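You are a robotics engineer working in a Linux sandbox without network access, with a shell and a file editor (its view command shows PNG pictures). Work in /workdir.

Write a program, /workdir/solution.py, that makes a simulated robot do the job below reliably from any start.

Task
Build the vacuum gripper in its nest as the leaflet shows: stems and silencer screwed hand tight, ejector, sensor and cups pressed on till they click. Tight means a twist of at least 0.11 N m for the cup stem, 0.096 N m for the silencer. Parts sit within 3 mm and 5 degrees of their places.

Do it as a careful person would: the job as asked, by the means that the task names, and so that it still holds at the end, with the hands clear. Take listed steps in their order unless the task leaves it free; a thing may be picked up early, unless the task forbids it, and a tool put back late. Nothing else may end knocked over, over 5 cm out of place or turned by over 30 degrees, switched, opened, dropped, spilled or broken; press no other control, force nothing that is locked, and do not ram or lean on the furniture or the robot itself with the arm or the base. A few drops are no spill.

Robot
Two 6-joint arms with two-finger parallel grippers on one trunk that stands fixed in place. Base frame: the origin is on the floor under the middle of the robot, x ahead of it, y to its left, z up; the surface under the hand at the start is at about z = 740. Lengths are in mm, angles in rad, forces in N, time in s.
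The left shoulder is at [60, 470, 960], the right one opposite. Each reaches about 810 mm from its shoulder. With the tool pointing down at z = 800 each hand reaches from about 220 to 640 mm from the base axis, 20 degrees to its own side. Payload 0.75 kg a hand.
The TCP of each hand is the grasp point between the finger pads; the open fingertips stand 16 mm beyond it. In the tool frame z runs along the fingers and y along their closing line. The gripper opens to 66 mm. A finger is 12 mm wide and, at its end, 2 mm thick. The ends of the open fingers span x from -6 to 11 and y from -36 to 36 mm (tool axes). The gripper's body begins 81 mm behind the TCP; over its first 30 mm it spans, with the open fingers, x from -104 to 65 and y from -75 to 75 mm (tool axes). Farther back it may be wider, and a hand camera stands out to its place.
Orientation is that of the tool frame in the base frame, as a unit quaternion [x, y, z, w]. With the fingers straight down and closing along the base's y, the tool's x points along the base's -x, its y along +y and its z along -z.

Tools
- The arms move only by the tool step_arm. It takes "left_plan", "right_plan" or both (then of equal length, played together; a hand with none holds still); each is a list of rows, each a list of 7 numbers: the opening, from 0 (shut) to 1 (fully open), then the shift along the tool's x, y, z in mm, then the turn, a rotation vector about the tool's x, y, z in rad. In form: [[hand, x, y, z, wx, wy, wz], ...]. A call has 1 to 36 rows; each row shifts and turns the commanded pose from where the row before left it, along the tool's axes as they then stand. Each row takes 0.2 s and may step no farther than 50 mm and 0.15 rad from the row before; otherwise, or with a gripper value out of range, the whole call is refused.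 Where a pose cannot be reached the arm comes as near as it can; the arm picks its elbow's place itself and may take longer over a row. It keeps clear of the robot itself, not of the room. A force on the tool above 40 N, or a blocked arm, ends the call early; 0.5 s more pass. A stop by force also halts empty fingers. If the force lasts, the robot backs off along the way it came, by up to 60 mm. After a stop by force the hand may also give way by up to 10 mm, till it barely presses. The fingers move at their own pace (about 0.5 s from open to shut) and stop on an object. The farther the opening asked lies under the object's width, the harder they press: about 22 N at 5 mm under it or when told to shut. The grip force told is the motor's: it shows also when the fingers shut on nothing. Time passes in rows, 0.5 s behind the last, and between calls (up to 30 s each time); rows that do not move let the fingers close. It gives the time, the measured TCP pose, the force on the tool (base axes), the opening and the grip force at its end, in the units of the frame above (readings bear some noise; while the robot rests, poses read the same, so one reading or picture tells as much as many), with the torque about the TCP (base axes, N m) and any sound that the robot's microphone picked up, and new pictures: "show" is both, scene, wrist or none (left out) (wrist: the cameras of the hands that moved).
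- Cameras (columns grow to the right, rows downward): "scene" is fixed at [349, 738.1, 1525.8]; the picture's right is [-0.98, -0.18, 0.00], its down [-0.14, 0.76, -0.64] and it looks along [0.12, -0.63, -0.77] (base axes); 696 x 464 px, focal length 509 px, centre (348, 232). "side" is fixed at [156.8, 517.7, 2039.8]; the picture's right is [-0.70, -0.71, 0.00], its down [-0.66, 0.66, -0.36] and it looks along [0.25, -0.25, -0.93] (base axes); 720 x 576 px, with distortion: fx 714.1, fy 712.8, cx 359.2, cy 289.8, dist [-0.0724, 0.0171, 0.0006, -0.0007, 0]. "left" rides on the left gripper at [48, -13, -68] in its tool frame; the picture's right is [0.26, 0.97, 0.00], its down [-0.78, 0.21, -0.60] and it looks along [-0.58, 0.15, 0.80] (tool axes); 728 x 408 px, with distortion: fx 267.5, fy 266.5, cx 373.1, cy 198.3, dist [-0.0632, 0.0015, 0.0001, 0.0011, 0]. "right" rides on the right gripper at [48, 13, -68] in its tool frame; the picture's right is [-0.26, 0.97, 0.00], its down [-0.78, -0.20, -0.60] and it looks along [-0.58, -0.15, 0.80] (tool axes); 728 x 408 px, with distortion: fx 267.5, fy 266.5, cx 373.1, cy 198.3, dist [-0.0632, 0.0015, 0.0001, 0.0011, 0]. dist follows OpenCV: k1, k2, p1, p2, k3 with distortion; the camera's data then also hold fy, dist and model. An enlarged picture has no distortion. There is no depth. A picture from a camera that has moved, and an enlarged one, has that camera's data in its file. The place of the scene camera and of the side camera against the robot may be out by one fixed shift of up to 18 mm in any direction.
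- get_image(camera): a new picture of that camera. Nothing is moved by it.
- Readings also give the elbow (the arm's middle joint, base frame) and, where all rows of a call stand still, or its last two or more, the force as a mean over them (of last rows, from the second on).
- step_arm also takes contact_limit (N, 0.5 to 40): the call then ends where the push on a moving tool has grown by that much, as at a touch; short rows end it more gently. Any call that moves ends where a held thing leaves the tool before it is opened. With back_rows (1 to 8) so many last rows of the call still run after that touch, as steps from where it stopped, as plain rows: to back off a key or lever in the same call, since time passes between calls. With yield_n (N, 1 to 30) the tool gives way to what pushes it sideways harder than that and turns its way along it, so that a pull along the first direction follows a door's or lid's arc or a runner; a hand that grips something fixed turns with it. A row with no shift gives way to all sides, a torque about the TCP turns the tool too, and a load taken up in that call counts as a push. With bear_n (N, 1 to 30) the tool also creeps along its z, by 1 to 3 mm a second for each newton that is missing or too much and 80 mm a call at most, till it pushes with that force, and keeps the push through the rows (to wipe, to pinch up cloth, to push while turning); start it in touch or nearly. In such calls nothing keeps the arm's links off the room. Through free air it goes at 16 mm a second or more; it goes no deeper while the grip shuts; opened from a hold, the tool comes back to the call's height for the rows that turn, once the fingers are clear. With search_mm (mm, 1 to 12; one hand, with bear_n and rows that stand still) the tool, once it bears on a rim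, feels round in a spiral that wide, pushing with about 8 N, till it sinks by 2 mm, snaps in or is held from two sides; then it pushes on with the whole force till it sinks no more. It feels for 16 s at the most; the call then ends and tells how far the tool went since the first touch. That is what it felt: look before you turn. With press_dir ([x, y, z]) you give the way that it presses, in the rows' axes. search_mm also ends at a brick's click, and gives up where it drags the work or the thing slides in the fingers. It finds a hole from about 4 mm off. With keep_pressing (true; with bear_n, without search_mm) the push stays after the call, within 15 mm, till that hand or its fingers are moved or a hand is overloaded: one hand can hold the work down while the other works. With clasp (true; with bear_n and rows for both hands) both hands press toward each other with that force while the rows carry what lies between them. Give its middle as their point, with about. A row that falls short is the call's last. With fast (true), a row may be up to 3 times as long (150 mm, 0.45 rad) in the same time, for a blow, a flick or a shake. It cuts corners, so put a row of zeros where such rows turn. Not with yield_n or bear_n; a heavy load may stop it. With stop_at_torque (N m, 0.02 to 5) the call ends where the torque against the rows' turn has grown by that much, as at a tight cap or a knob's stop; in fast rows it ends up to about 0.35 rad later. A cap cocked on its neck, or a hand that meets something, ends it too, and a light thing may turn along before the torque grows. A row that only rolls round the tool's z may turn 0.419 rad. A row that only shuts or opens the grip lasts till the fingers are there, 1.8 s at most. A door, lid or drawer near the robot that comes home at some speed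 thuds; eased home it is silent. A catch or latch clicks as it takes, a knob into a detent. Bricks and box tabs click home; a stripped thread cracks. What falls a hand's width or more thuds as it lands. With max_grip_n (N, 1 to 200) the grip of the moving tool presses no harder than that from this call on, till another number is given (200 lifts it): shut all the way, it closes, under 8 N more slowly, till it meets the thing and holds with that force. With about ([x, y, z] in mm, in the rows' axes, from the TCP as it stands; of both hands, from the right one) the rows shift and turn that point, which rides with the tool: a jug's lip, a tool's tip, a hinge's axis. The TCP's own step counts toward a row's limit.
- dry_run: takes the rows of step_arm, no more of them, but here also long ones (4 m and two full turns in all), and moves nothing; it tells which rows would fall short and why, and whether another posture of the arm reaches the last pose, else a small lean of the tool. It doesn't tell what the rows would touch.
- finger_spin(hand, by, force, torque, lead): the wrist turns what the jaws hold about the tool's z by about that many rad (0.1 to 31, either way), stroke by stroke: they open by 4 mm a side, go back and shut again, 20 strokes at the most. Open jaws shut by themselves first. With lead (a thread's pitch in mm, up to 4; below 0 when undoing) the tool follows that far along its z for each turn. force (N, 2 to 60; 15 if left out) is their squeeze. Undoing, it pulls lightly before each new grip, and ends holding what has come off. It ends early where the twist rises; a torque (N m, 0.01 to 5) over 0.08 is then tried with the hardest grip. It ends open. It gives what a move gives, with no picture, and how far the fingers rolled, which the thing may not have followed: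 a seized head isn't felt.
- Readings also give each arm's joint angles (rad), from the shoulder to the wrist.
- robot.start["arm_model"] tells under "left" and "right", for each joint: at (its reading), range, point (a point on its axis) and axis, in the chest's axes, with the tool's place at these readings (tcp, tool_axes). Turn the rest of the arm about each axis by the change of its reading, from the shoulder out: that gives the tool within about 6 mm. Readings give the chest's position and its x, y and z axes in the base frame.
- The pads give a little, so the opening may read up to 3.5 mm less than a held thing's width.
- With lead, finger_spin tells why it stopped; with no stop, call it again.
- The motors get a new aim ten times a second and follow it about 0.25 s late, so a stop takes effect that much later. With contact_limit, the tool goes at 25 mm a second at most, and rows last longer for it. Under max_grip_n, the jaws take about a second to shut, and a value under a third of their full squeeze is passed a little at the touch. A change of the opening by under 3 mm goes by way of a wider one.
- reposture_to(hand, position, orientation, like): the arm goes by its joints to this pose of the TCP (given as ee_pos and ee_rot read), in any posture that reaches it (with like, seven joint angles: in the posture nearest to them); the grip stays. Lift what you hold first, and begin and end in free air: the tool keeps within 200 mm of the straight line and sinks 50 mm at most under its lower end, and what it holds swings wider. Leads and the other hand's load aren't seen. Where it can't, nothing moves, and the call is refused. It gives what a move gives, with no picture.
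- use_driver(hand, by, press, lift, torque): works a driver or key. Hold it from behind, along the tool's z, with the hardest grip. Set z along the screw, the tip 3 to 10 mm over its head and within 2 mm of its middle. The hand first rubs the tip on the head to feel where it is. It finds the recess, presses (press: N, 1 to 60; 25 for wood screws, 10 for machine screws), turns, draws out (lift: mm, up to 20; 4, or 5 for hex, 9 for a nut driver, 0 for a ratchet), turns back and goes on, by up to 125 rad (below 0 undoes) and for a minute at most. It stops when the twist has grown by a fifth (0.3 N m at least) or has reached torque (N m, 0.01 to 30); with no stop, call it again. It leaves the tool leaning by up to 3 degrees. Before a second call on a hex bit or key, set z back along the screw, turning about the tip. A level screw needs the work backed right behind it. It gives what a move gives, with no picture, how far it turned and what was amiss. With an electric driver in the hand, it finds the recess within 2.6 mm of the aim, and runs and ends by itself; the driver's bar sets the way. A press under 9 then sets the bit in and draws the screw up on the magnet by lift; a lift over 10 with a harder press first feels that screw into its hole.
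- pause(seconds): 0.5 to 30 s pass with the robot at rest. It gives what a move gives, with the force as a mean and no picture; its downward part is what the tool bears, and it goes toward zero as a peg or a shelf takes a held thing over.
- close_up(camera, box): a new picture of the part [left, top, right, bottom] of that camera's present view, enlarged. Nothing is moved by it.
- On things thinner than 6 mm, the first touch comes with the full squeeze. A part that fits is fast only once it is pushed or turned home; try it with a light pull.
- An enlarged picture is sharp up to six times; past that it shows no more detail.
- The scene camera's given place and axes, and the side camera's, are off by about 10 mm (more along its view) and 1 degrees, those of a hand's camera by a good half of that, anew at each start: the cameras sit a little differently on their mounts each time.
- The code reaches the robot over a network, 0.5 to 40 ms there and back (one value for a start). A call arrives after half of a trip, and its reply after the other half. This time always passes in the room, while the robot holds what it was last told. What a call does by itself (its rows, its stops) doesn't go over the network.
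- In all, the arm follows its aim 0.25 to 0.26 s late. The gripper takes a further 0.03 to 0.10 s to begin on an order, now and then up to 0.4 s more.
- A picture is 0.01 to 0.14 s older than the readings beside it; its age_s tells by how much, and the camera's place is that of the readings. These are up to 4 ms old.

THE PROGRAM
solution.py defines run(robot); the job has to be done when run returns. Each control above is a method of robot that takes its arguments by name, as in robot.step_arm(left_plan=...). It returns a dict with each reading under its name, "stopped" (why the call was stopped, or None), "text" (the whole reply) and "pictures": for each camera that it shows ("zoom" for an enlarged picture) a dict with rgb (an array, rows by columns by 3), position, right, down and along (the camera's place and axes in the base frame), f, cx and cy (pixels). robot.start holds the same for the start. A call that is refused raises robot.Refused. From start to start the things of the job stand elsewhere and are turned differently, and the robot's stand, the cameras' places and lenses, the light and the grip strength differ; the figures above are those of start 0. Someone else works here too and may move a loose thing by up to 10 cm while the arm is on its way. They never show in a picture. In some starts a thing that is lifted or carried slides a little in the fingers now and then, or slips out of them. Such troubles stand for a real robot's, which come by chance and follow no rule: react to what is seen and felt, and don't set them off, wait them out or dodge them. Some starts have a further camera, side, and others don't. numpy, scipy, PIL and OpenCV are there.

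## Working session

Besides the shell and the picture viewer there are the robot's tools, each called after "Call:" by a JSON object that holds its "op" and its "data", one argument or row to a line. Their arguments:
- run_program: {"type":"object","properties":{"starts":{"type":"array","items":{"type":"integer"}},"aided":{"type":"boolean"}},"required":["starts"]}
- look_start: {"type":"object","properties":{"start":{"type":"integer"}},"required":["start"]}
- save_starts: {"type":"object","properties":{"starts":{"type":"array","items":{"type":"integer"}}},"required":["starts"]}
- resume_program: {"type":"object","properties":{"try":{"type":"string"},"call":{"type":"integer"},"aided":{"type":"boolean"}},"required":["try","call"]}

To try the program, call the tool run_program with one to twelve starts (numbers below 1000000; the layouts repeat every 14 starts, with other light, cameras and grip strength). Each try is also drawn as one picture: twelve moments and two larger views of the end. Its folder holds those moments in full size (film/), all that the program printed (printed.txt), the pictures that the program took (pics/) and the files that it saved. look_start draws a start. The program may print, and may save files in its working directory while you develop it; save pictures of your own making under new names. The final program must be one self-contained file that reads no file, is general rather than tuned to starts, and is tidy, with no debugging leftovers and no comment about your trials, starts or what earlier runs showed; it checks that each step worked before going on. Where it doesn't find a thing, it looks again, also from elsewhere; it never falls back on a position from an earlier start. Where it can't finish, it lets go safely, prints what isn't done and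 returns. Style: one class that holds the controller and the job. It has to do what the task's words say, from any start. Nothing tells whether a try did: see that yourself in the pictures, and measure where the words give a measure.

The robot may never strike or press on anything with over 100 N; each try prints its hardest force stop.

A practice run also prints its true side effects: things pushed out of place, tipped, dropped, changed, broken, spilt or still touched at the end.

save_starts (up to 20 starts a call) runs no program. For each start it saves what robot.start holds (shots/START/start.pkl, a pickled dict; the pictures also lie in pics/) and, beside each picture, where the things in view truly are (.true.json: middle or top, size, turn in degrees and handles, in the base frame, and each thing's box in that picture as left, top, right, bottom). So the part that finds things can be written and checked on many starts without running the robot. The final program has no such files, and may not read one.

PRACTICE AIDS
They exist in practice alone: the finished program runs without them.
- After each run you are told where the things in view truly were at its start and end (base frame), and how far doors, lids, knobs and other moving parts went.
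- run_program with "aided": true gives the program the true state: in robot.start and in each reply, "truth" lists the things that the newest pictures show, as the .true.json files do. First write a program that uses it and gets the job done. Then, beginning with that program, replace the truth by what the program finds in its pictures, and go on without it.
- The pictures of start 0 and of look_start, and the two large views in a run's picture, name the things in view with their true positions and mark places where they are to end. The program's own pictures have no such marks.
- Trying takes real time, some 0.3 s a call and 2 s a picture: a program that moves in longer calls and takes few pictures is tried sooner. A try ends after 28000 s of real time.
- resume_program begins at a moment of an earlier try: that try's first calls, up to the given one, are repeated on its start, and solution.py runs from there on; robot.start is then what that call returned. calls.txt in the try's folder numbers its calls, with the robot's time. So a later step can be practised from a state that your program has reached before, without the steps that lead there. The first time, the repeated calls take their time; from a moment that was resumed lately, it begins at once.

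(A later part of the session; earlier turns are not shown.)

```bash
cd /workdir; sed -n 1,520p dev/final.py
```

```text
"""Builds the vacuum gripper in its nest.

Each arm is calibrated by looking at its own fingers and at the gripper frame. Parts are found by colour and
then measured by laying their outline onto enlarged pictures of the hand cameras. The hand nearer to the frame
fits them all; the other brings what that one cannot reach. Where a hole is too far for an upright hand, the
hand leans, and screws by swinging round the part's axis. Lengths are in mm, angles in rad.
"""
from contextlib import suppress
from itertools import islice, product
from types import SimpleNamespace as Record

import cv2
import numpy as np
from scipy.ndimage import gaussian_filter1d, minimum_filter1d
from scipy.optimize import least_squares
from scipy.spatial import ConvexHull
from scipy.spatial.transform import Rotation

cv2.setNumThreads(1)

UP = np.array([0., 0., 1.])
DEG = np.pi / 180
TURN = 2 * np.pi


# ---------------------------------------------------------------- poses

def rot(v):
    return cv2.Rodrigues(np.asarray(v, float))[0]


def rotvec(R):
    return Rotation.from_matrix(R).as_rotvec()


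def pose(R=None, t=(0, 0, 0)):
    T = np.eye(4)
    T[:3, 3] = t
    if R is not None:
        T[:3, :3] = R
    return T


def twist(x):
    return pose(rot(x[3:6]), x[:3])


def untwist(T):
    return np.r_[T[:3, 3], rotvec(T[:3, :3])]


def inv(T):
    return pose(T[:3, :3].T, -T[:3, :3].T @ T[:3, 3])


def apply(T, points):
    return np.asarray(points, float) @ T[:3, :3].T + T[:3, 3]


def unit(v):
    return v / np.maximum(np.linalg.norm(v, axis=-1, keepdims=True), 1e-12)


def flat(v):
    """The length of a vector seen from above."""
    return np.hypot(v[..., 0], v[..., 1])


def squared(M):
    u, _, v = np.linalg.svd(M)
    return u @ v


def shifted(T, d):
    return pose(t=d) @ T


def raised(T, dz):
    return shifted(T, UP * dz)


def swung(T, point, turn):
    """T turned by a rotation vector about a point."""
    return pose(t=point) @ pose(rot(turn)) @ pose(t=-np.asarray(point)) @ T


def yawed(T, point, yaw):
    """T turned about the upright through a point till it has that yaw."""
    return swung(T, point, UP * (yaw - yaw_of(T)))


def facing(yaw, lean):
    """Tool axes with the fingers down and their tips leaning towards the bearing yaw."""
    return rot(UP * yaw) @ rot([0, np.pi - lean, 0])


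def yaw_of(T):
    return np.arctan2(-T[0, 1], T[1, 1])


def tilt_of(T):
    return np.arccos(min(T[2, 2], 1))


def sigmas(mm, degrees):
    return np.r_[np.broadcast_to(mm, 3), np.broadcast_to(degrees, 3) * DEG]


def root_of(weight, floor):
    """The square root of a weight matrix, with some doubt of its own added."""
    spread = np.linalg.inv(weight + np.diag(sigmas(100, 50) ** -2.)) + np.diag(floor ** 2)
    return np.linalg.cholesky(np.linalg.inv(spread)).T


# ---------------------------------------------------------------- shapes
# A shape has convex solids (rows of planes) and gives its contour as seen from a point:
# positions, tangents, outward directions, and whether they lie on the silhouette.

def corners_of(xs, ys, zs):
    return list(product(xs, ys, zs))


def circle(radius, step):
    n = max(12, int(TURN * radius / step))
    a = np.arange(n) * TURN / n
    return np.c_[np.cos(a), np.sin(a), 0 * a], np.c_[-np.sin(a), np.cos(a), 0 * a]


def spaced(p, q, step):
    n = int(np.linalg.norm(q - p) / step) + 1
    return p + (q - p) * ((np.arange(n) + .5) / n)[:, None]


def block(corners, creases=True, keep=None):
    """The convex hull of some corners."""
    corners = np.array(corners, float)
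    hull = ConvexHull(corners)
    faces = hull.equations
    edges = [(*corners[np.delete(hull.simplices[a], k)], faces[a, :3], faces[b, :3])
             for a in range(len(faces)) for k, b in enumerate(hull.neighbors[a])
             if a < b and faces[a, :3] @ faces[b, :3] < .9999]
    edges = [edge for edge in edges if np.linalg.norm(edge[1] - edge[0]) > 3]
    grazing = .2 if creases else 0

    def contour(eye, step):
        for p, q, a, b in edges:
            P = spaced(p, q, step)
            sight = unit(eye - P)
            fa, fb = sight @ a > grazing, sight @ b > grazing
            m = fa | fb if creases else fa != fb
            if keep:
                m &= keep(P)
            one = np.ones((m.sum(), 1))
            yield P[m], one * unit(q - p), one * (a + b), (fa != fb)[m]

    return Record(solids=[faces[np.unique(faces.round(4), axis=0, return_index=True)[1]]], contour=contour)


def bar(xs, ys, zs, bevel):
    """A box with bevelled edges."""
    corners = np.array(corners_of(xs, ys, zs), float)
    inward = np.sign(corners.mean(0) - corners) * bevel
    return block(np.vstack([corners + inward * (1 - axis) for axis in np.eye(3)]))


def ring(centre, radius):
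    """A level circle on a face: the rim of a hole, or a mark."""
    def contour(eye, step):
        if eye[2] > centre[2]:
            out, along = circle(radius, step / 2)
            yield np.array(centre) + out * radius, along, -out, np.zeros(len(out), bool)

    return Record(solids=[], contour=contour)


def lathed(profile):
    """A body of revolution about z, from (radius, height) pairs going up."""
    p = np.vstack([[0, profile[0][1]], profile, [0, profile[-1][1]]]).astype(float)
    d = unit(np.diff(p, axis=0))
    normal = np.c_[d[:, 1], -d[:, 0]]
    solids = []
    for (r0, z0), (r1, z1) in zip(p, p[1:]):
        if z1 > z0:
            k = (r1 - r0) / (z1 - z0)
            wall = np.c_[circle(10, np.pi)[0] - k * UP, np.full(20, k * z0 - .99 * r0)] / np.hypot(1, k)
            solids.append(np.vstack([wall, [0, 0, 1, -z1], [0, 0, -1, z0]]))

    def contour(eye, step):
        for i in range(1, len(p) - 1):
            out, along = circle(p[i, 0], step)
            P = out * p[i, 0] + UP * p[i, 1]
            A, B = [out * n[0] + UP * n[1] for n in normal[i - 1:i + 1]]
            fa, fb = ((eye - P) * A).sum(1) > 0, ((eye - P) * B).sum(1) > 0
            m = fa | fb
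            yield P[m], along[m], (A + B)[m], (fa != fb)[m]
            k = normal[i] @ (p[i] - [0, eye[2]]) / (normal[i, 0] * flat(eye) + 1e-9)
            if d[i, 1] > 0 and np.linalg.norm(p[i + 1] - p[i]) >= 1.5 and abs(k) < 1:
                line = spaced(p[i], p[i + 1], step)
                one = np.ones((len(line), 1))
                for a in np.arctan2(eye[1], eye[0]) + np.arccos(k) * np.array([-1, 1]):
                    e = np.array([[np.cos(a), np.sin(a), 0], UP])
                    yield line @ e, one * (d[i] @ e), one * (normal[i] @ e), np.ones(len(line), bool)

    return Record(solids=solids, contour=contour)


def placed(shapes, T):
    """The solids of the shapes, moved by T."""
    return [planes @ inv(T) for shape in shapes for planes in shape.solids]


def moved(shape, offset):
    def contour(eye, step):
        for P, *rest in shape.contour(eye - offset, step):
            yield (P + offset, *rest)

    return Record(solids=placed([shape], pose(t=offset)), contour=contour)


def crossed(planes, eye, points, grow, reach=1.):
    """Which of the sight lines from eye to the points pass through a convex solid."""
    a = planes[:, :3] @ eye + planes[:, 3] - grow
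    b = planes[:, :3] @ (points - eye).T + 1e-12
    t = -a[:, None] / b
    return np.where(b < 0, t, 0).max(0, initial=0) < np.where(b > 0, t, reach).min(0, initial=reach)


def outline(shapes, eye, step):
    """The visible contour of the shapes: points, tangents, outward directions, silhouette flags."""
    P, T, N, rim = [np.concatenate(x) for x in zip(*[c for shape in shapes for c in shape.contour(eye, step)])]
    solids = [planes for shape in shapes for planes in shape.solids]
    seen = np.ones(len(P), bool)
    for planes in solids:
        seen &= ~crossed(planes, eye, P, -.1)
    P, T, N, rim = P[seen], T[seen], N[seen], rim[seen]
    out = np.cross(T, P - eye)
    out = unit(out * np.sign((out * N).sum(1))[:, None])
    for planes in solids:
        rim &= ~crossed(planes, eye, P + .6 * out, 0, 9)
    return P, T, out, rim


def cloud(corners, step):
    """Points spread over the convex hull of some corners."""
    corners = np.array(corners, float)
    P = np.vstack([corners] + [spaced(corners[face[k - 1]], corners[face[k]], step)
                               for face in ConvexHull(corners).simplices for k in range(3)])
    return P[np.unique(np.rint(1.5 * P / step), axis=0, return_index=True)[1]]


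# ---------------------------------------------------------------- pictures

def view_of(picture):
    """A picture with its camera."""
    rgb = np.asarray(picture['rgb'], np.float32)
    axes = squared(np.array([picture[k] for k in ('right', 'down', 'along')]).T)
    return Record(rgb=rgb, size=np.array(rgb.shape[1::-1]), place=pose(axes, picture['position']), maps=None,
                  f=np.array([picture['f'], picture.get('fy', picture['f'])], float),
                  centre=np.array([picture['cx'], picture['cy']], float) - .5,
                  dist=np.array(picture.get('dist', np.zeros(5)), float))


def project(view, P):
    depth = np.maximum(P[..., 2], 1e-3)
    x, y = P[..., 0] / depth, P[..., 1] / depth
    k1, k2, p1, p2, k3 = view.dist
    r = np.minimum(x * x + y * y, 3.5)
    g = 1 + r * (k1 + r * (k2 + r * k3))
    return np.stack([x * g + 2 * p1 * x * y + p2 * (r + 2 * x * x),
                     y * g + 2 * p2 * x * y + p1 * (r + 2 * y * y)], -1) * view.f + view.centre


def rays(view, pixels):
    pixels = np.atleast_2d(np.array(pixels, float))
    P = np.c_[(pixels - view.centre) / view.f, np.ones(len(pixels))]
    for _ in range(30):
        P[:, :2] += (pixels - project(view, P)) / view.f
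    return unit(P)


def in_sight(view, P, blockers=()):
    """Which points (camera axes) lie in the picture and behind none of the blockers."""
    u = project(view, P)
    seen = (u > 3).all(1) & (u < view.size - 4).all(1) & (P[:, 2] > 15)
    for planes in blockers:
        seen &= ~crossed(planes, np.zeros(3), P, .5)
    return seen


def colour_map(view, name):
    """How much each pixel has the named colour, from 0 to 1, judged against the grey of the table."""
    if view.maps is None:
        rgb = cv2.GaussianBlur(view.rgb, (0, 0), .7)
        some = rgb[::4, ::4].reshape(-1, 3)
        bright = some.mean(1)
        grey = some[(np.ptp(some, axis=1) < .3 * bright) & (bright >= np.percentile(bright, 60)) & (bright < 245)]
        table = np.median(grey, 0) if len(grey) > 50 else np.full(3, 140.)
        r, g, b = np.moveaxis(rgb * table.mean() / table, 2, 0)
        light = (r + g + b) / 3 / table.mean()

        def over(p, q, low, high):
            return np.clip(((p - q) / (p + q + 20) - low) / (high - low), 0, 1)

        view.maps = dict(blue=over(b, r, .1, .3), green=over(g, r, .06, .2) * over(g, b, 0, .08),
                         red=over(r, g, .14, .28), warm=over(r, b, .05, .17) * (1 - over(r, g, .16, .26)),
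                         yellow=over(g, b, .3, .45), dark=np.clip((.75 - light) / .3, 0, 1),
                         white=np.clip((light - 1.15) / .15, 0, 1))
    return view.maps[name].astype(np.float32)


def sample(image, pixels):
    at = np.asarray(pixels, np.float32)
    at = at if at.ndim == 3 else at[None]
    return cv2.remap(image, at[..., 0], at[..., 1], cv2.INTER_LINEAR, borderMode=cv2.BORDER_REPLICATE)


def crossings(view, pixels, normals, reach, colour):
    """Along each normal, in half pixels from -reach on: the strength of the edge there (1 is clear)."""
    image = view.rgb if colour is None else colour_map(view, colour)
    s = np.arange(-reach - 1, reach + 1.1, .5)
    line = pixels[:, None] + s[None, :, None] * normals[:, None]
    aside = np.c_[-normals[:, 1], normals[:, 0]][:, None]
    profile = sum(sample(image, line + k * aside) for k in (-1.5, 0, 1.5)) / 3
    drop = profile[:, :-4] - profile[:, 4:]
    return s[2:-2], np.linalg.norm(drop, axis=2) / 8 if colour is None else drop / .15


def nearest_edges(view, pixels, normals, reach, colour):
    """How far along each normal the nearest strong edge lies, and whether there is one."""
    s, strength = crossings(view, pixels, normals, reach + 1.5, colour)
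    mid = strength[:, 1:-1]
    score = mid * (mid >= strength[:, :-2]) * (mid > strength[:, 2:]) * np.exp(-.5 * (s[1:-1] / reach) ** 2)
    rows, k = np.arange(len(pixels)), score.argmax(1) + 1
    a, b, c = strength[rows, k - 1], strength[rows, k], strength[rows, k + 1]
    return s[k] + .25 * (a - c) / np.minimum(a - 2 * b + c, -1e-9), (score.max(1) > 0) & (b > 1)


def fit_pose(view, shapes, guess, doubt, blockers=(), step=.7, colour=None, reach=0.):
    """The pose of shapes in a camera's axes, found by laying their outline onto the picture's edges.

    With a colour, the silhouette is first drawn to that colour's border, from reach (mm) away and then ever less.
    Without, poses round about are tried for how well the whole contour meets edges (merit).
    doubt tells how far the guess may be out, in its own axes. score and share are the parts of the contour and
    of the silhouette that lie on an edge in the end.
    """
    fit = Record(T=guess, x=np.zeros(6), weight=np.zeros((6, 6)), share=0, score=0, count=0, merit=0)
    scale = view.f[0] / np.linalg.norm(guess[:3, 3])
    near = max(2., .25 * scale)

    def contour(silhouette):
        P, along, out, rim = outline(shapes, inv(fit.T)[:3, 3], step)
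        use = in_sight(view, apply(fit.T, P), blockers) & (rim | (not silhouette))
        if use.sum() < 10:
            raise LookupError
        P, along, out = P[use], along[use], out[use]
        u, ahead, outside = [project(view, apply(fit.T, P + .05 * d)) for d in (0, along, out)]
        normals = unit(ahead - u)[:, ::-1] * [-1, 1]
        normals *= np.sign(((outside - u) * normals).sum(1))[:, None]
        J = np.stack([((project(view, apply(guess @ twist(fit.x + e * h), P)) - u) * normals).sum(1) / h
                      for e, h in zip(np.eye(6), sigmas(1e-3, 1e-3))], 1)
        return u, normals, J, rim[use]

    def shift(dx):
        fit.x = fit.x + dx
        fit.T = guess @ twist(fit.x)

    def draw(pixels, border=None):
        u, normals, J, rim = contour(border is not None)
        offset, found = nearest_edges(view, u, normals, pixels, border)
        dx = np.zeros(6)
        for k in range(6):
            spread = max(pixels / 3 * .7 ** k, .2 * near)
            w = found / (1 + ((J @ dx - offset) / spread) ** 2) ** 2 / (spread * (2 if border else 3)) ** 2
            fit.weight = J.T @ (w[:, None] * J)
            dx = np.linalg.solve(fit.weight + np.diag(doubt ** -2.), J.T @ (w * offset) - fit.x / doubt ** 2)
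        shift(dx)
        return found & (abs(J @ dx - offset) < .45 * near), rim

    def search(pixels):
        u, normals, J, _ = contour(False)
        few = slice(None, None, len(u) // 300 + 1)
        s, strength = crossings(view, u[few], normals[few], 5 * pixels, None)
        strength, J = np.log1p(strength ** 2).astype(np.float32), J[few]
        moves = np.linalg.cholesky(np.linalg.inv(J.T @ J / len(J) / (pixels / 2) ** 2 + np.diag(doubt ** -2.)))
        chance, best = np.random.default_rng(0), np.zeros((30, 6))
        rows = np.tile(np.arange(len(J), dtype=np.float32), (1030, 1))
        for size in (1, .7, .5, .35, .25, .17, .1):
            blurred = gaussian_filter1d(strength, size * pixels * .5, axis=1)
            parents = best[chance.integers(30, size=1000)]
            tries = np.vstack([best, parents + size * chance.normal(size=(1000, 6)) @ moves.T])
            at = 2 * (np.einsum('ij,jk', np.float32(tries), np.ascontiguousarray(J.T, np.float32)) - np.float32(s[0]))
            merit = cv2.remap(blurred, at, rows, cv2.INTER_NEAREST, borderMode=cv2.BORDER_REPLICATE).mean(1)
            merit = merit - .01 * (((fit.x + tries) / doubt) ** 2).sum(1)
            best = tries[np.unique(-merit, return_index=True)[1].take(range(30), mode='clip')]
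        fit.merit = merit.max()
        shift(best[0])

    try:
        if colour:
            pixels = min(reach * scale, 60)
            while pixels > 1.5 * near:
                draw(pixels, colour)
                pixels *= .6
            draw(1.5 * near, colour)
            draw(1.5 * near)
        else:
            for pixels in (scale, .6 * scale, .4 * scale):
                search(max(pixels, 2.))
        good, rim = draw(near if colour else near / 2)
    except LookupError:
        return fit
    fit.count, fit.score, fit.share = int(good.sum()), good.mean(), good[rim].sum() / max(rim.sum(), 1)
    return fit


def best_of(fits):
    return max(fits, key=lambda fit: fit.merit)


def centred(view, shapes, T, colour, reach):
    """T moved across the picture, by reach (mm) at most, to where the shapes best cover that colour."""
    scale = view.f[0] / T[2, 3]
    shrink = min(1, 2 / scale)
    image = cv2.resize(colour_map(view, colour), None, fx=shrink, fy=shrink, interpolation=cv2.INTER_AREA)
    u = (project(view, apply(T, outline(shapes, inv(T)[:3, 3], 2.)[0])) + .5) * shrink - .5
    corner = np.floor(u.min(0)) - 6
    mask = np.zeros((np.ptp(u, axis=0) + 14).astype(int)[::-1], np.float32)
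    cv2.fillConvexPoly(mask, cv2.convexHull(np.rint(u - corner).astype(np.int32)), 1)
    mask = 1.7 * mask - .7 * cv2.dilate(mask, np.ones((9, 9)))
    cover = cv2.filter2D(image, -1, mask, anchor=(0, 0), borderType=cv2.BORDER_CONSTANT)
    offsets = (np.indices(cover.shape)[::-1].reshape(2, -1).T - corner) / (scale * shrink)
    cover = cover.ravel() * np.clip(1 - .5 * (flat(offsets) / reach) ** 4, 0, 1)
    return shifted(T, (*offsets[cover.argmax()], 0)) if cover.max() > 0 else T


def fit_part(view, kind, guess, doubt, blockers, reach, whole=False):
    """A part's pose in the camera's axes, from a guess and from where its colour lies; whole: with its spigot."""
    starts = [centred(view, kind.coloured, guess, kind.colour, reach)]
    if np.linalg.norm(starts[0][:3, 3] - guess[:3, 3]) > .7:
        starts.append(guess)
    if whole and kind.body != kind.colour:
        starts.append(centred(view, kind.shapes, guess, kind.body, reach))
    return best_of(fit_pose(view, kind.whole if whole else kind.shapes, T @ pose(rot(UP * spin)), doubt, blockers)
                   for T in starts for spin in kind.spins)


# ---------------------------------------------------------------- the things of the job
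# The frame's origin is the middle of its top; y points towards the ejector's hole.
# A part's origin is the middle of the face that it seats on, with z up.

TABLE_Z, HOLDER_Z, FRAME_Z = 740., 758., 794.
CORNERS = [(49, -78), (49, 78), (-49, -78), (-49, 78)]
HOLES = {(0, 0): 5.4, (0, 43): 6.8, (0, -43): 4.6, **dict.fromkeys(CORNERS, 5.9)}
FRAME = [bar((-x, x), ys, (-18, 0), .6) for x, ys in ((64, (63, 93)), (64, (-93, -63)), (20, (-63, 63)))]
FRAME += [ring((*xy, 0), radius) for xy, radius in HOLES.items()]
PAD = np.array([3., 0., 11.])  # the middle of the fingertips, in the tool's axes


def kind_of(name, colour, shapes, radius, height, spigot, bore, grip, **more):
    """A kind of part. It is held at the height grip with the point pad of the fingers, and its spigot (of the
    radius bore) enters at the height mouth over the frame. It is screwed to the twist tight, or pressed with up
    to force. middle is the height of its colour; slope is that of its axis when it lies on the table."""
    usual = dict(body=colour, coloured=shapes, middle=.5 * height, spins=[0], pad=PAD, seat=0, mouth=0,
                 tight=None, force=None, lean=0, slope=0, posts=[(radius + .5, height)],
                 hull=[lathed([(radius + 1, 0), (radius + 1, height + 1)])],
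                 whole=shapes + [lathed([(bore - .5, -spigot), (bore, .5 - spigot), (bore, 0)])] if spigot else shapes)
    return Record(name=name, colour=colour, shapes=shapes, radius=radius, height=height, spigot=spigot, grip=grip,
                  **{**usual, **more})


HEXAGON = [(r * np.cos(a), r * np.sin(a), z) for a in np.arange(6) * 60 * DEG
           for r, z in ((10.4, .6), (10.4, 5.4), (9.7, 6))]
SILENCER = kind_of('silencer', 'warm', [lathed([(9, 6), (9, 27), (7, 30)]), block(HEXAGON)], 9, 30, 7, 5, 14,
                   spins=np.array([0, 20, 40]) * DEG, tight=.096)
EJECTOR = kind_of('ejector', 'warm', [lathed([(10.2, 0), (11, .8), (11, 5), (11, 7), (11, 23.2), (10.2, 24)]),
                                      ring((0, 0, 24.2), 5)], 11, 24, 13, 6.5, 13, force=24)
CAP = [(6.5, 26), (6.5, 28.2), (5.7, 29)]
SENSOR = kind_of('sensor', 'green', [lathed([(8.2, 0), (9, .8), (9, 25.2), (8.2, 26), *CAP])], 9, 29, 11, 4.3, 14,
                 body='dark', coloured=[lathed(CAP)], middle=27.5, force=20)
STEM = kind_of('stem', 'warm', [lathed([(10, 0), (10.8, 1.2), (10.8, 16.8), (10, 18), (7.5, 18), (7.5, 23.2),
                                        (6.8, 24), (4, 24), (4, 31.5), (3, 33)])], 11, 33, 8, 5.5, 10,
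               posts=[(11, 18), (7.5, 24), (4, 33)], middle=13, tight=.11)
CUP = kind_of('cup', 'red', [lathed([(9, 0), (9, 11), (15, 14), (15, 15), (10.5, 18), (15, 21), (15, 22), (11.5, 24),
                                     (18, 29), (17.5, 29.6)])], 18, 29.6, 0, 0, 29,
              pad=np.array([1.5, 0., -2.]), middle=20, seat=24, mouth=33, force=12, lean=19 * DEG, slope=14 * DEG)


def gripping(kind, base, yaw, lean):
    """The tool's pose to hold a part that stands at base. From the side it is held with the fingertips."""
    R = facing(yaw, lean)
    pad, height = (kind.pad, kind.grip) if abs(lean) < 48 * DEG else (PAD, min(kind.grip, 18))
    return pose(R, base + UP * height - R @ pad)


def side_hold(kind, lean):
    """The tool's pose in the axes of a part that it holds by its sides, at that lean to its axis."""
    return gripping(kind, np.zeros(3), np.pi * (lean < 0), lean)


def end_holds(kind):
    """The tool's poses in the axes of a lying part that it holds by its ends."""
    turns = [rot(UP * lean) @ [[0, 0, 1], [side, 0, 0], [0, side, 0]]
             for lean in (0, .15, -.15, .35, -.35, .6, -.6) for side in (1, -1)]
    return [pose(R, UP * (kind.height - kind.spigot) / 2 - R @ PAD) for R in turns]


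def span(kind, hold):
    """A part's width between the fingers."""
    return kind.height + kind.spigot if abs(hold[2, 1]) > .7 else 2 * kind.radius


def lying(kind, spot, heading):
    """The pose of a part that lies on a spot with its top towards a heading."""
    R = rot(UP * heading) @ rot([0, np.pi / 2 - kind.slope, 0])
    return pose(R, spot + UP * min(kind.radius, 15) - R[:, 2] * kind.height / 2)


def resting(T):
    """A round part's pose without its spin: exactly on end where it nearly is, else with its x downwards."""
    axis = T[:3, 2]
```

```bash
cd /workdir; sed -n 520,900p dev/final.py
```

```text
    axis = T[:3, 2]
    if on_its_end(T):
        return pose(np.diag([1, np.sign(axis[2]), np.sign(axis[2])]), T[:3, 3])
    side = unit(np.cross(UP, axis))
    return pose(np.c_[np.cross(side, axis), side, axis], T[:3, 3])


def on_its_end(T):
    return abs(T[2, 2]) > .95


def upright(T):
    return T[2, 2] > .95


# ---------------------------------------------------------------- the hand, in the tool's axes

WEDGE = np.array([(8.05, 0, 16), (-2.1, 0, 16), (7.8, 1.8, 16), (-2, 1, 16),
                  (15.5, 3.8, -25), (-16.1, 3.8, -25), (16, 19.8, -25), (-16, 19.8, -25)])
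KNUCKLE = np.array([(x, y, z) for x, z in ((16, -22), (26, -46), (27, -56), (20, -75), (-26, -75), (-26, -50),
                                           (-16, -22)) for y in (5, 26)], float)
FINGER_POINTS = np.vstack([cloud(WEDGE, 4), cloud(KNUCKLE, 7)])
BODY_POINTS = np.vstack([cloud(corners_of(*box), 12) for box in (
    ((-22, 31), (-75, 75), (-96, -68)), ((-110, -35), (-22, 22), (-130, -86)), ((-35, 25), (-30, 30), (-200, -96)))])
CAMERA_POINTS = cloud(corners_of((-9, 9), (-9, 9), (-19, 0)), 4)


def both_sides(points, width):
    return [(points + [0, width / 2, 0]) * [1, side, 1] for side in (-1, 1)]


def fingers(width):
    return [block(corners, creases=False, keep=lambda P: P[:, 2] > -8) for corners in both_sides(WEDGE, width)]


def own_blockers(arm):
    """What of the hand lies in its camera's view."""
    return placed([block(c) for c in both_sides(WEDGE, arm.width) + both_sides(KNUCKLE, arm.width)], inv(arm.mount))


def hand_points(arm, width):
    return np.vstack([*both_sides(FINGER_POINTS, width), BODY_POINTS, apply(arm.mount, CAMERA_POINTS)])


def clearance(P, posts):
    """How far points keep from upright cylinders (x, y, radius, top), up to 15 mm."""
    x, y, radius, top = np.reshape(posts, (-1, 4)).T
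    P = P[P[:, 2] < top.max(initial=0) + 15]
    return np.maximum(np.hypot(P[:, :1] - x, P[:, 1:2] - y) - radius, P[:, 2:] - top).min(initial=15)


# ---------------------------------------------------------------- an arm
# q are joint readings. read() is the tool's pose as the robot reckons it, tool() where it truly is.

JOINTS = [0, 1, 3, 4, 5, 6]
STIFFNESS = np.array([43., 265., 227., 10., 37., 10.4])  # N m / rad


def arm_of(name, start):
    """An arm's kinematics, its calibration, what it was last told and what it holds."""
    model = start['arm_model'][name]
    chest = pose(squared(np.array(start['chest axes']).T), start['chest position'])
    arm = Record(name=name, home=np.array(model['at'])[JOINTS], limits=np.array(model['range'])[JOINTS],
                 points=apply(chest, np.array(model['point'])[JOINTS]),
                 axes=unit(np.array(model['axis'])[JOINTS]) @ chest[:3, :3].T,
                 rest=chest @ pose(squared(np.array(model['tool_axes']).T), model['tcp']),
                 lens=view_of(start['pictures'][name]), offsets=np.zeros(6), trim=np.zeros(6),
                 sense=np.zeros(6), opening=66., command=None, astray=True, frame=None, held=None)
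    arm.zero = chain(arm, np.zeros(6))
    take_readings(arm, start)
    arm.aim = arm.q
    arm.drawn_mount = arm.mount = inv(read(arm, arm.q)) @ arm.lens.place
    return arm


def take_readings(arm, reply):
    T = pose(Rotation.from_quat(reply[arm.name + '_ee_rot']).as_matrix(), reply[arm.name + '_ee_pos'])
    q = np.array(reply[arm.name + '_joint angles'])[JOINTS]
    J, U = jacobian(arm, q) / sigmas(.06, .05)[:, None], read(arm, q)
    miss = np.r_[T[:3, 3] - U[:3, 3], rotvec(T[:3, :3] @ U[:3, :3].T)] / sigmas(.06, .05)
    arm.q = q + np.linalg.solve(J.T @ J + np.eye(6) / .0007 ** 2, J.T @ miss)
    arm.width, arm.twist = reply[arm.name + '_gripper_width'], reply[arm.name + '_torque'][2]


def chain(arm, q):
    R, t, axes, points = np.eye(3), np.zeros(3), [], []
    for axis, point, angle in zip(arm.axes, arm.points, q - arm.home):
        axes.append(R @ axis)
        points.append(R @ point + t)
        turn = rot(axis * angle)
        R, t = R @ turn, t + R @ (point - turn @ point)
    return pose(R, t) @ arm.rest, np.array(axes), np.array(points)


def read(arm, q):
    return chain(arm, q)[0]


def tool(arm, q=None):
    return read(arm, (arm.q if q is None else q) + arm.offsets)


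def camera(arm):
    return tool(arm) @ arm.mount


def bearing(arm, point):
    return np.arctan2(point[1] - arm.points[1, 1], point[0] - arm.points[1, 0])


def jacobian(arm, q, point=(0, 0, 0)):
    T, axes, points = chain(arm, q)
    return np.vstack([np.cross(axes, apply(T, point) - points).T, axes.T])


def solve(arm, T):
    """Joint readings that put the tool at T, or as near as it reaches; elbow up and wrist unflipped."""
    zero, axes, points = arm.zero
    upper, fore = points[2] - points[1], points[4] - points[2]
    a, b = np.linalg.norm(upper), np.linalg.norm(fore)
    wrist = apply(T @ inv(zero), points[4]) - points[1]
    bend = np.arccos(np.clip((wrist @ wrist - a * a - b * b) / (2 * a * b), -1, .98))
    crook = np.arctan2(upper[0], upper[2])
    lean = np.arctan2(flat(wrist), wrist[2]) - np.arctan2(b * np.sin(bend), a + b * np.cos(bend))
    q = np.array([np.arctan2(wrist[1], wrist[0]) * np.sign(axes[0, 2]), lean - crook, bend + crook, 0, 0, 0])
    M = read(arm, q)[:3, :3].T @ T[:3, :3]
    angles = np.arctan2(M[1, 2], M[0, 2]), np.arccos(np.clip(M[2, 2], -1, 1)), np.arctan2(M[2, 1], -M[2, 0])
    q[3:] = angles * np.sign([axes[3, 2], axes[4, 1], axes[5, 2]])
    return q - arm.offsets


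def easy(arm, T):
    """Whether the arm gets there well bent, with the wrist not straight and no joint at its stop."""
    q = solve(arm, T)
    to_stop = np.minimum(q - arm.limits[:, 0], arm.limits[:, 1] - q).min()
    return q[2] > .5 and q[4] > .35 and abs(q[3]) < 2.2 and to_stop > .1


def slack(arm, q):
    """How far beyond its command a joint comes to rest, for weight and friction: that band's middle and half width."""
    lever = -jacobian(arm, q)[2] / 1000
    low = np.array([-.003, .011 * lever[1], 0, -.0035, .03 * lever[4] - .002, -.0035])
    high = np.array([.003, .008 + .056 * lever[1], .014, .0035, .03 * lever[4] + .006, .003])
    return (low + high) / 2 + arm.trim, (high - low) / 2


def inch(arm, point, goal):
    """Joint readings that bring a point of the tool to a goal nearby, by the shoulder and the wrist alone."""
    q = arm.q.copy()
    for _ in range(3):
        J = jacobian(arm, q + arm.offsets, point)[:3, [1, 3, 4]]
        q[[1, 3, 4]] += np.linalg.solve(J.T @ J + 100 * np.eye(3), J.T @ (goal - apply(tool(arm, q), point)))
    return q


def adjust(arm, hand, sights):
    """Fit the joints' offsets, the camera's mount and the frame's place to the sights of the fingers and the frame."""
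    prior = np.r_[np.full(6, 2.5 * DEG), sigmas(6, .7), 100, 100, 4, .5]
    start = np.r_[arm.offsets, untwist(arm.mount @ inv(arm.drawn_mount)), arm.frame[:3, 3], yaw_of(arm.frame)]
    centre = np.r_[np.zeros(12), start[12:14], FRAME_Z, start[15]]
    roots = [root_of(fit.weight, sigmas(.6, .15)) for _, fit in sights]
    hand_root = hand and root_of(hand.weight, sigmas(.15, .1))

    def unpack(x):
        return x[:6], twist(x[6:12]) @ arm.drawn_mount, pose(rot(UP * x[15]), x[12:15])

    def misses(x):
        offsets, mount, frame = unpack(x)
        out = [(x - centre) / prior] + ([hand_root @ untwist(inv(mount @ hand.T))] if hand else [])
        for (q, fit), root in zip(sights, roots):
            r = root @ untwist(inv(read(arm, q + offsets) @ mount @ fit.T) @ frame)
            out.append(r / (1 + r @ r / 16) ** .25)
        return np.concatenate(out)

    arm.offsets, arm.mount, arm.frame = unpack(least_squares(misses, start, x_scale=prior, max_nfev=20).x)



# ---------------------------------------------------------------- finding parts and planning the hand's place

COASTING = np.array([.03, 1, 1, 1, 1, 1])  # steps beyond which a joint swings on, and friction does not hold it back
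CLEAR_Z = 895.  # the fingertips travel at this height or above
SIGHT = np.array([-np.sin(22 * DEG), 0, np.cos(22 * DEG)])  # the camera's line just past the fingertips
AREAS = dict(red=(300, 4000), green=(20, 400), warm=(150, 1600), dark=(200, 1100), blue=(2500, 40000))
LEANS = np.arange(0, 56, 5) * DEG
ASIDE = np.array([90, -90, 70, -70, 110, -110, 140, -130]) * DEG  # leans to a part's axis that serve to turn it over
HEADINGS = np.arange(0, 360, 15) * DEG
TURNS = np.arange(-100, 101, 4) * DEG
FRAME_POSTS = [(x, y, 22) for x in (-49, -16, 16, 49) for y in (-78, 78)] + [(0, y, 29) for y in (-43, 0, 43)]
FLANGE = block(corners_of((-26, 26), (-26, 26), (-46, -24)))
TABLE = (0, 0, 9999, TABLE_Z)
REACH = 720.  # how far from a shoulder a part can be taken
GAP = 15.  # by how much the fingers open wider than a part


def lookout(arm, point, distance, turn=0., lean=0.):
    """A pose whose camera has a point in view. Where that is too far, the hand leans more and stays farther back."""
    for _ in range(30):
        R = facing(bearing(arm, point) + turn, lean)
        T = pose(R, point - R @ (arm.drawn_mount[:3, 3] + distance * SIGHT))
        if easy(arm, T):
            return T
        lean, distance, turn = min(lean + 3 * DEG, 40 * DEG), distance + 6, turn * .96
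    raise RuntimeError('the hand cannot look there')


def patches(view, eye, colour, z):
    """Patches of a colour, of a part's size and not printed on paper, as they would lie at the height z."""
    mask = cv2.morphologyEx((colour_map(view, colour) > .5).astype(np.uint8), cv2.MORPH_CLOSE, np.ones((3, 3)))
    count, labels, stats, centres = cv2.connectedComponentsWithStats(mask)
    found = []
    for k in range(1, count):
        ray, across, down = rays(view, centres[k] + [[0, 0], [1, 0], [0, 1]]) @ eye[:3, :3].T
        far = (z - eye[2, 3]) / min(ray[2], -1e-3)
        area = stats[k, 4] * far ** 2 * np.linalg.norm(np.cross(across - ray, down - ray))
        if ray[2] < -.3 and AREAS[colour][0] < area < AREAS[colour][1]:
            own = labels == k
            around = cv2.dilate(own.astype(np.uint8), np.ones((13, 13))) > mask
            fringe = colour == 'warm' and colour_map(view, 'red')[around].mean() > .12
            if colour_map(view, 'white')[around].mean() < .25 and not fringe:
                found.append(Record(at=eye[:3, 3] + far * ray, ray=ray, area=area, colour=colour,
                                    yellow=colour_map(view, 'yellow')[own].mean() > .3))
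    return found


def likeness(kind, patch):
    """How much a patch looks like a kind of part: 2 by its telling colour, 1 by that of its body, else 0."""
    return (patch.colour == kind.body) if patch.colour != kind.colour else 1 + (patch.yellow == (kind is EJECTOR))


def at_height(patch, z):
    return patch.at + patch.ray * (z - patch.at[2]) / patch.ray[2]


def posts_of(patch):
    """The part of a patch as upright cylinders, were it in a holder."""
    kind = max((STEM, EJECTOR, SENSOR, CUP), key=lambda kind: likeness(kind, patch))
    x, y, _ = at_height(patch, HOLDER_Z + kind.middle)
    return [(x, y, radius + 1, HOLDER_Z + top) for radius, top in kind.posts]


def distance_to(arm, point):
    return flat(point[:2] - arm.points[1, :2])


def find_frame(view, eye, blockers):
    """The frame's pose in the camera's axes, with nothing known but that it lies level at its usual height."""
    fits = []
    for patch in sorted(patches(view, eye, 'blue', FRAME_Z - 5), key=lambda patch: -patch.area)[:2]:
        for yaw in np.arange(-60, 91, 30) * DEG:
            guess = centred(view, FRAME, inv(eye) @ pose(rot(UP * yaw), (*patch.at[:2], FRAME_Z)), 'blue', 70)
            fits.append(fit_pose(view, FRAME, guess, sigmas(20, (4, 4, 15)), blockers, 2., 'blue', 25))
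    return max(fits, key=lambda fit: fit.count * fit.share ** 2, default=None)


def find_fingers(view, arm):
    """The tool's pose in the camera's axes: the camera is shifted about till the fingers' outline is dark inside."""
    shapes, drawn, steps = fingers(arm.width), inv(arm.drawn_mount), np.arange(-24, 25, 2.)
    P, _, out, rim = outline(shapes, arm.drawn_mount[:3, 3], 2.)
    shifts, dark = np.array(corners_of(steps, steps, steps)), colour_map(view, 'dark')
    inside, outside = [sample(dark, project(view, apply(drawn, (P + mm * out)[rim] + shifts[:, None])))
                       for mm in (-1.3, 1.3)]
    guesses = [drawn @ pose(t=shift) for shift in shifts[np.argsort((outside - inside).mean(1))[:5]]]
    fits = [fit_pose(view, shapes, T, sigmas(6, .7), (), .7, 'dark', 3) for T in guesses]
    return max(fits, key=lambda fit: fit.share)


def fit_resting(view, eye, kind, rest, blockers, reach):
    """Measure a part that rests about like that. rest is the pose found, in the base frame."""
    axes = abs(rest[:3, :3].T)
    doubt = sigmas(axes @ (8, 8, 3), np.maximum(axes @ (1, 1, 10), (1, 5 * abs(rest[2, 0]), 15)))
    fit = fit_part(view, kind, inv(eye) @ rest, doubt, blockers, reach, not upright(rest))
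    fit.kind, fit.rest = kind, resting(eye @ fit.T)
    return fit


def clutter(view, eye, blockers, middle):
    """Of a grid on the table round a point: where something else than bare table shows, and where it is hidden."""
    steps = np.arange(-180, 181, 6.)
    P = np.array(corners_of(middle[0] + steps, middle[1] + steps, [TABLE_Z + 6]))
    taken = np.max([colour_map(view, name) for name in ('dark', 'blue', 'red', 'warm')], axis=0)
    taken = sample(taken, project(view, apply(inv(eye), P)))[0] > .7
    shown = in_sight(view, apply(inv(eye), P), blockers)
    return P[shown & taken], P[~shown]


def low_posts(points):
    return [(x, y, 3, HOLDER_Z) for x, y, _ in points]


def ways_round(arm, rest, hold):
    """The tool's poses for a hold on a resting part: one for each of TURNS if the part stands on end."""
    T, base = rest @ hold, rest[:3, 3]
    return [yawed(T, base, bearing(arm, base) + turn) for turn in TURNS] if on_its_end(rest) else [T]


def room(arm, opening, poses, posts, brush=False):
    """For each pose, how far the open hand keeps from other things and from the leaflet's side of the table;
    negative where the arm does not get there easily. With brush, the fingertips may touch low things."""
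    hand, posts = hand_points(arm, opening), np.reshape(posts, (-1, 4))
    low, back = posts[:, 3] <= HOLDER_Z, max(arm.frame[0, 3] + 70, apply(poses[0], PAD)[0] + 50)
    out = np.full(len(poses), -1.)
    for k, T in enumerate(poses):
        if T[2, 2] < -.4 and easy(arm, T) and easy(arm, raised(T, 5)):
            P = apply(T, hand)
            out[k] = min(clearance(P, posts[~low]) + 3 * brush, max(1 + 3 * clearance(P, posts[low]), 4.1 * brush),
                         clearance(P[hand[:, 2] < -30], np.vstack([TABLE, posts[low]])),
                         (back + .5 * (P[:, 2] - TABLE_Z) - P[:, 0]).min())
    return out


def grasp(arm, kind, rest, hold, posts, brush=False):
    """The best pose of the tool for a hold on a resting part, or None."""
    poses = ways_round(arm, rest, hold)
    free = minimum_filter1d(room(arm, span(kind, hold) + GAP, poses, posts, brush), 3, mode='nearest')
    worth = np.where(free > 4, np.minimum(free, 12) - 2 * abs(TURNS[:len(poses)]), -99)
    return poses[worth.argmax()] if free.max() > 4 else None


def picks(arm, part):
    """Ways to take a part at all, each a hold, the tool's pose and the turn by which the fingers set it straight."""
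    kind = part.kind
    holds = [side_hold(kind, lean) for lean in (*LEANS, *ASIDE)] + end_holds(kind)
    for askew in (0,) if on_its_end(part.rest) else (0, 25 * DEG, -25 * DEG):
        for brush in (False, True):
            for hold in holds:
                goal = grasp(arm, kind, straightened(kind, part.rest, askew), hold, part.posts, brush)
                if goal is not None:
                    yield hold, goal, askew


def straightened(kind, rest, askew):
    return swung(rest, apply(rest, UP * kind.grip), UP * askew)


def stances(arm, kind, base, posts, margin=3.):
    """The ways to fit a part at base, best first: a lean, the yaws that the hand can swing between,
    and the yaw from which its camera sees the hole. A well bent elbow moves more exactly."""
    ways, mouth = [], base + UP * (kind.mouth - kind.seat)
    for lean in LEANS[LEANS >= kind.lean]:
        poses = ways_round(arm, pose(t=base), side_hold(kind, lean))
        free = np.flatnonzero(room(arm, 2 * kind.radius + GAP, poses, posts) > margin)
        for run in np.split(free, np.flatnonzero(np.diff(free) > 1) + 1):
            if len(run) > 4:
                yaws = bearing(arm, base) + TURNS[run]
                sight = np.array([clearance(spaced(apply(poses[k], arm.mount[:3, 3]), mouth, 3), posts) for k in run])
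                stretch = np.array([max(0, 1 - solve(arm, poses[k])[2]) for k in run])
                edge = np.minimum(run - run[0], run[-1] - run) < 2
                best = np.argmax(sight - 4 * abs(yaws - yaws.mean()) - 20 * edge - 25 * stretch)
                swing = np.ptp(yaws)
                worth = swing - 1.5 * stretch[best] if kind.tight else min(swing, 1) - 4 * stretch[best]
                ways.append(Record(lean=lean, low=yaws[0], high=yaws[-1], yaw=yaws[best], worth=worth - 2.5 * lean))
    if not ways and margin > 0:
        return stances(arm, kind, base, posts, margin - 1.5)
    return sorted(ways, key=lambda way: -way.worth)


def standing(arm, base, yaw):
    """The tool's pose at that yaw with the held part upright at base."""
    return yawed(pose(t=base) @ inv(arm.held.T), base, yaw)


def line(arm, start, goal, mm):
    """Joint readings along a straight way of the tool."""
    turn, shift = rotvec(goal[:3, :3] @ start[:3, :3].T), goal[:3, 3] - start[:3, 3]
    n = int(max(np.linalg.norm(shift) / mm, np.linalg.norm(turn) / .08)) + 1
    return [solve(arm, pose(rot(turn * s) @ start[:3, :3], start[:3, 3] + shift * s)) for s in np.arange(1, n + 1) / n]


def route(arm, goal):
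    """Joint readings along a way that goes up, over and down."""
    def lifted(T):
        return raised(T, max(0, CLEAR_Z - apply(T, PAD)[2]))

    start = tool(arm, arm.aim)
    up, over = lifted(start), lifted(goal)
    a, b = solve(arm, up), solve(arm, over)
    n = int(max(np.linalg.norm(up[:3, 3] - over[:3, 3]) / 42, np.linalg.norm(untwist(inv(up) @ over)[3:]) / .125,
                abs(a - b).max() / .2)) + 1
    across = [solve(arm, lifted(tool(arm, q))) for q in np.linspace(a, b, n + 1)[1:]]
    return line(arm, start, up, 30) + across + line(arm, over, goal, 25)
```

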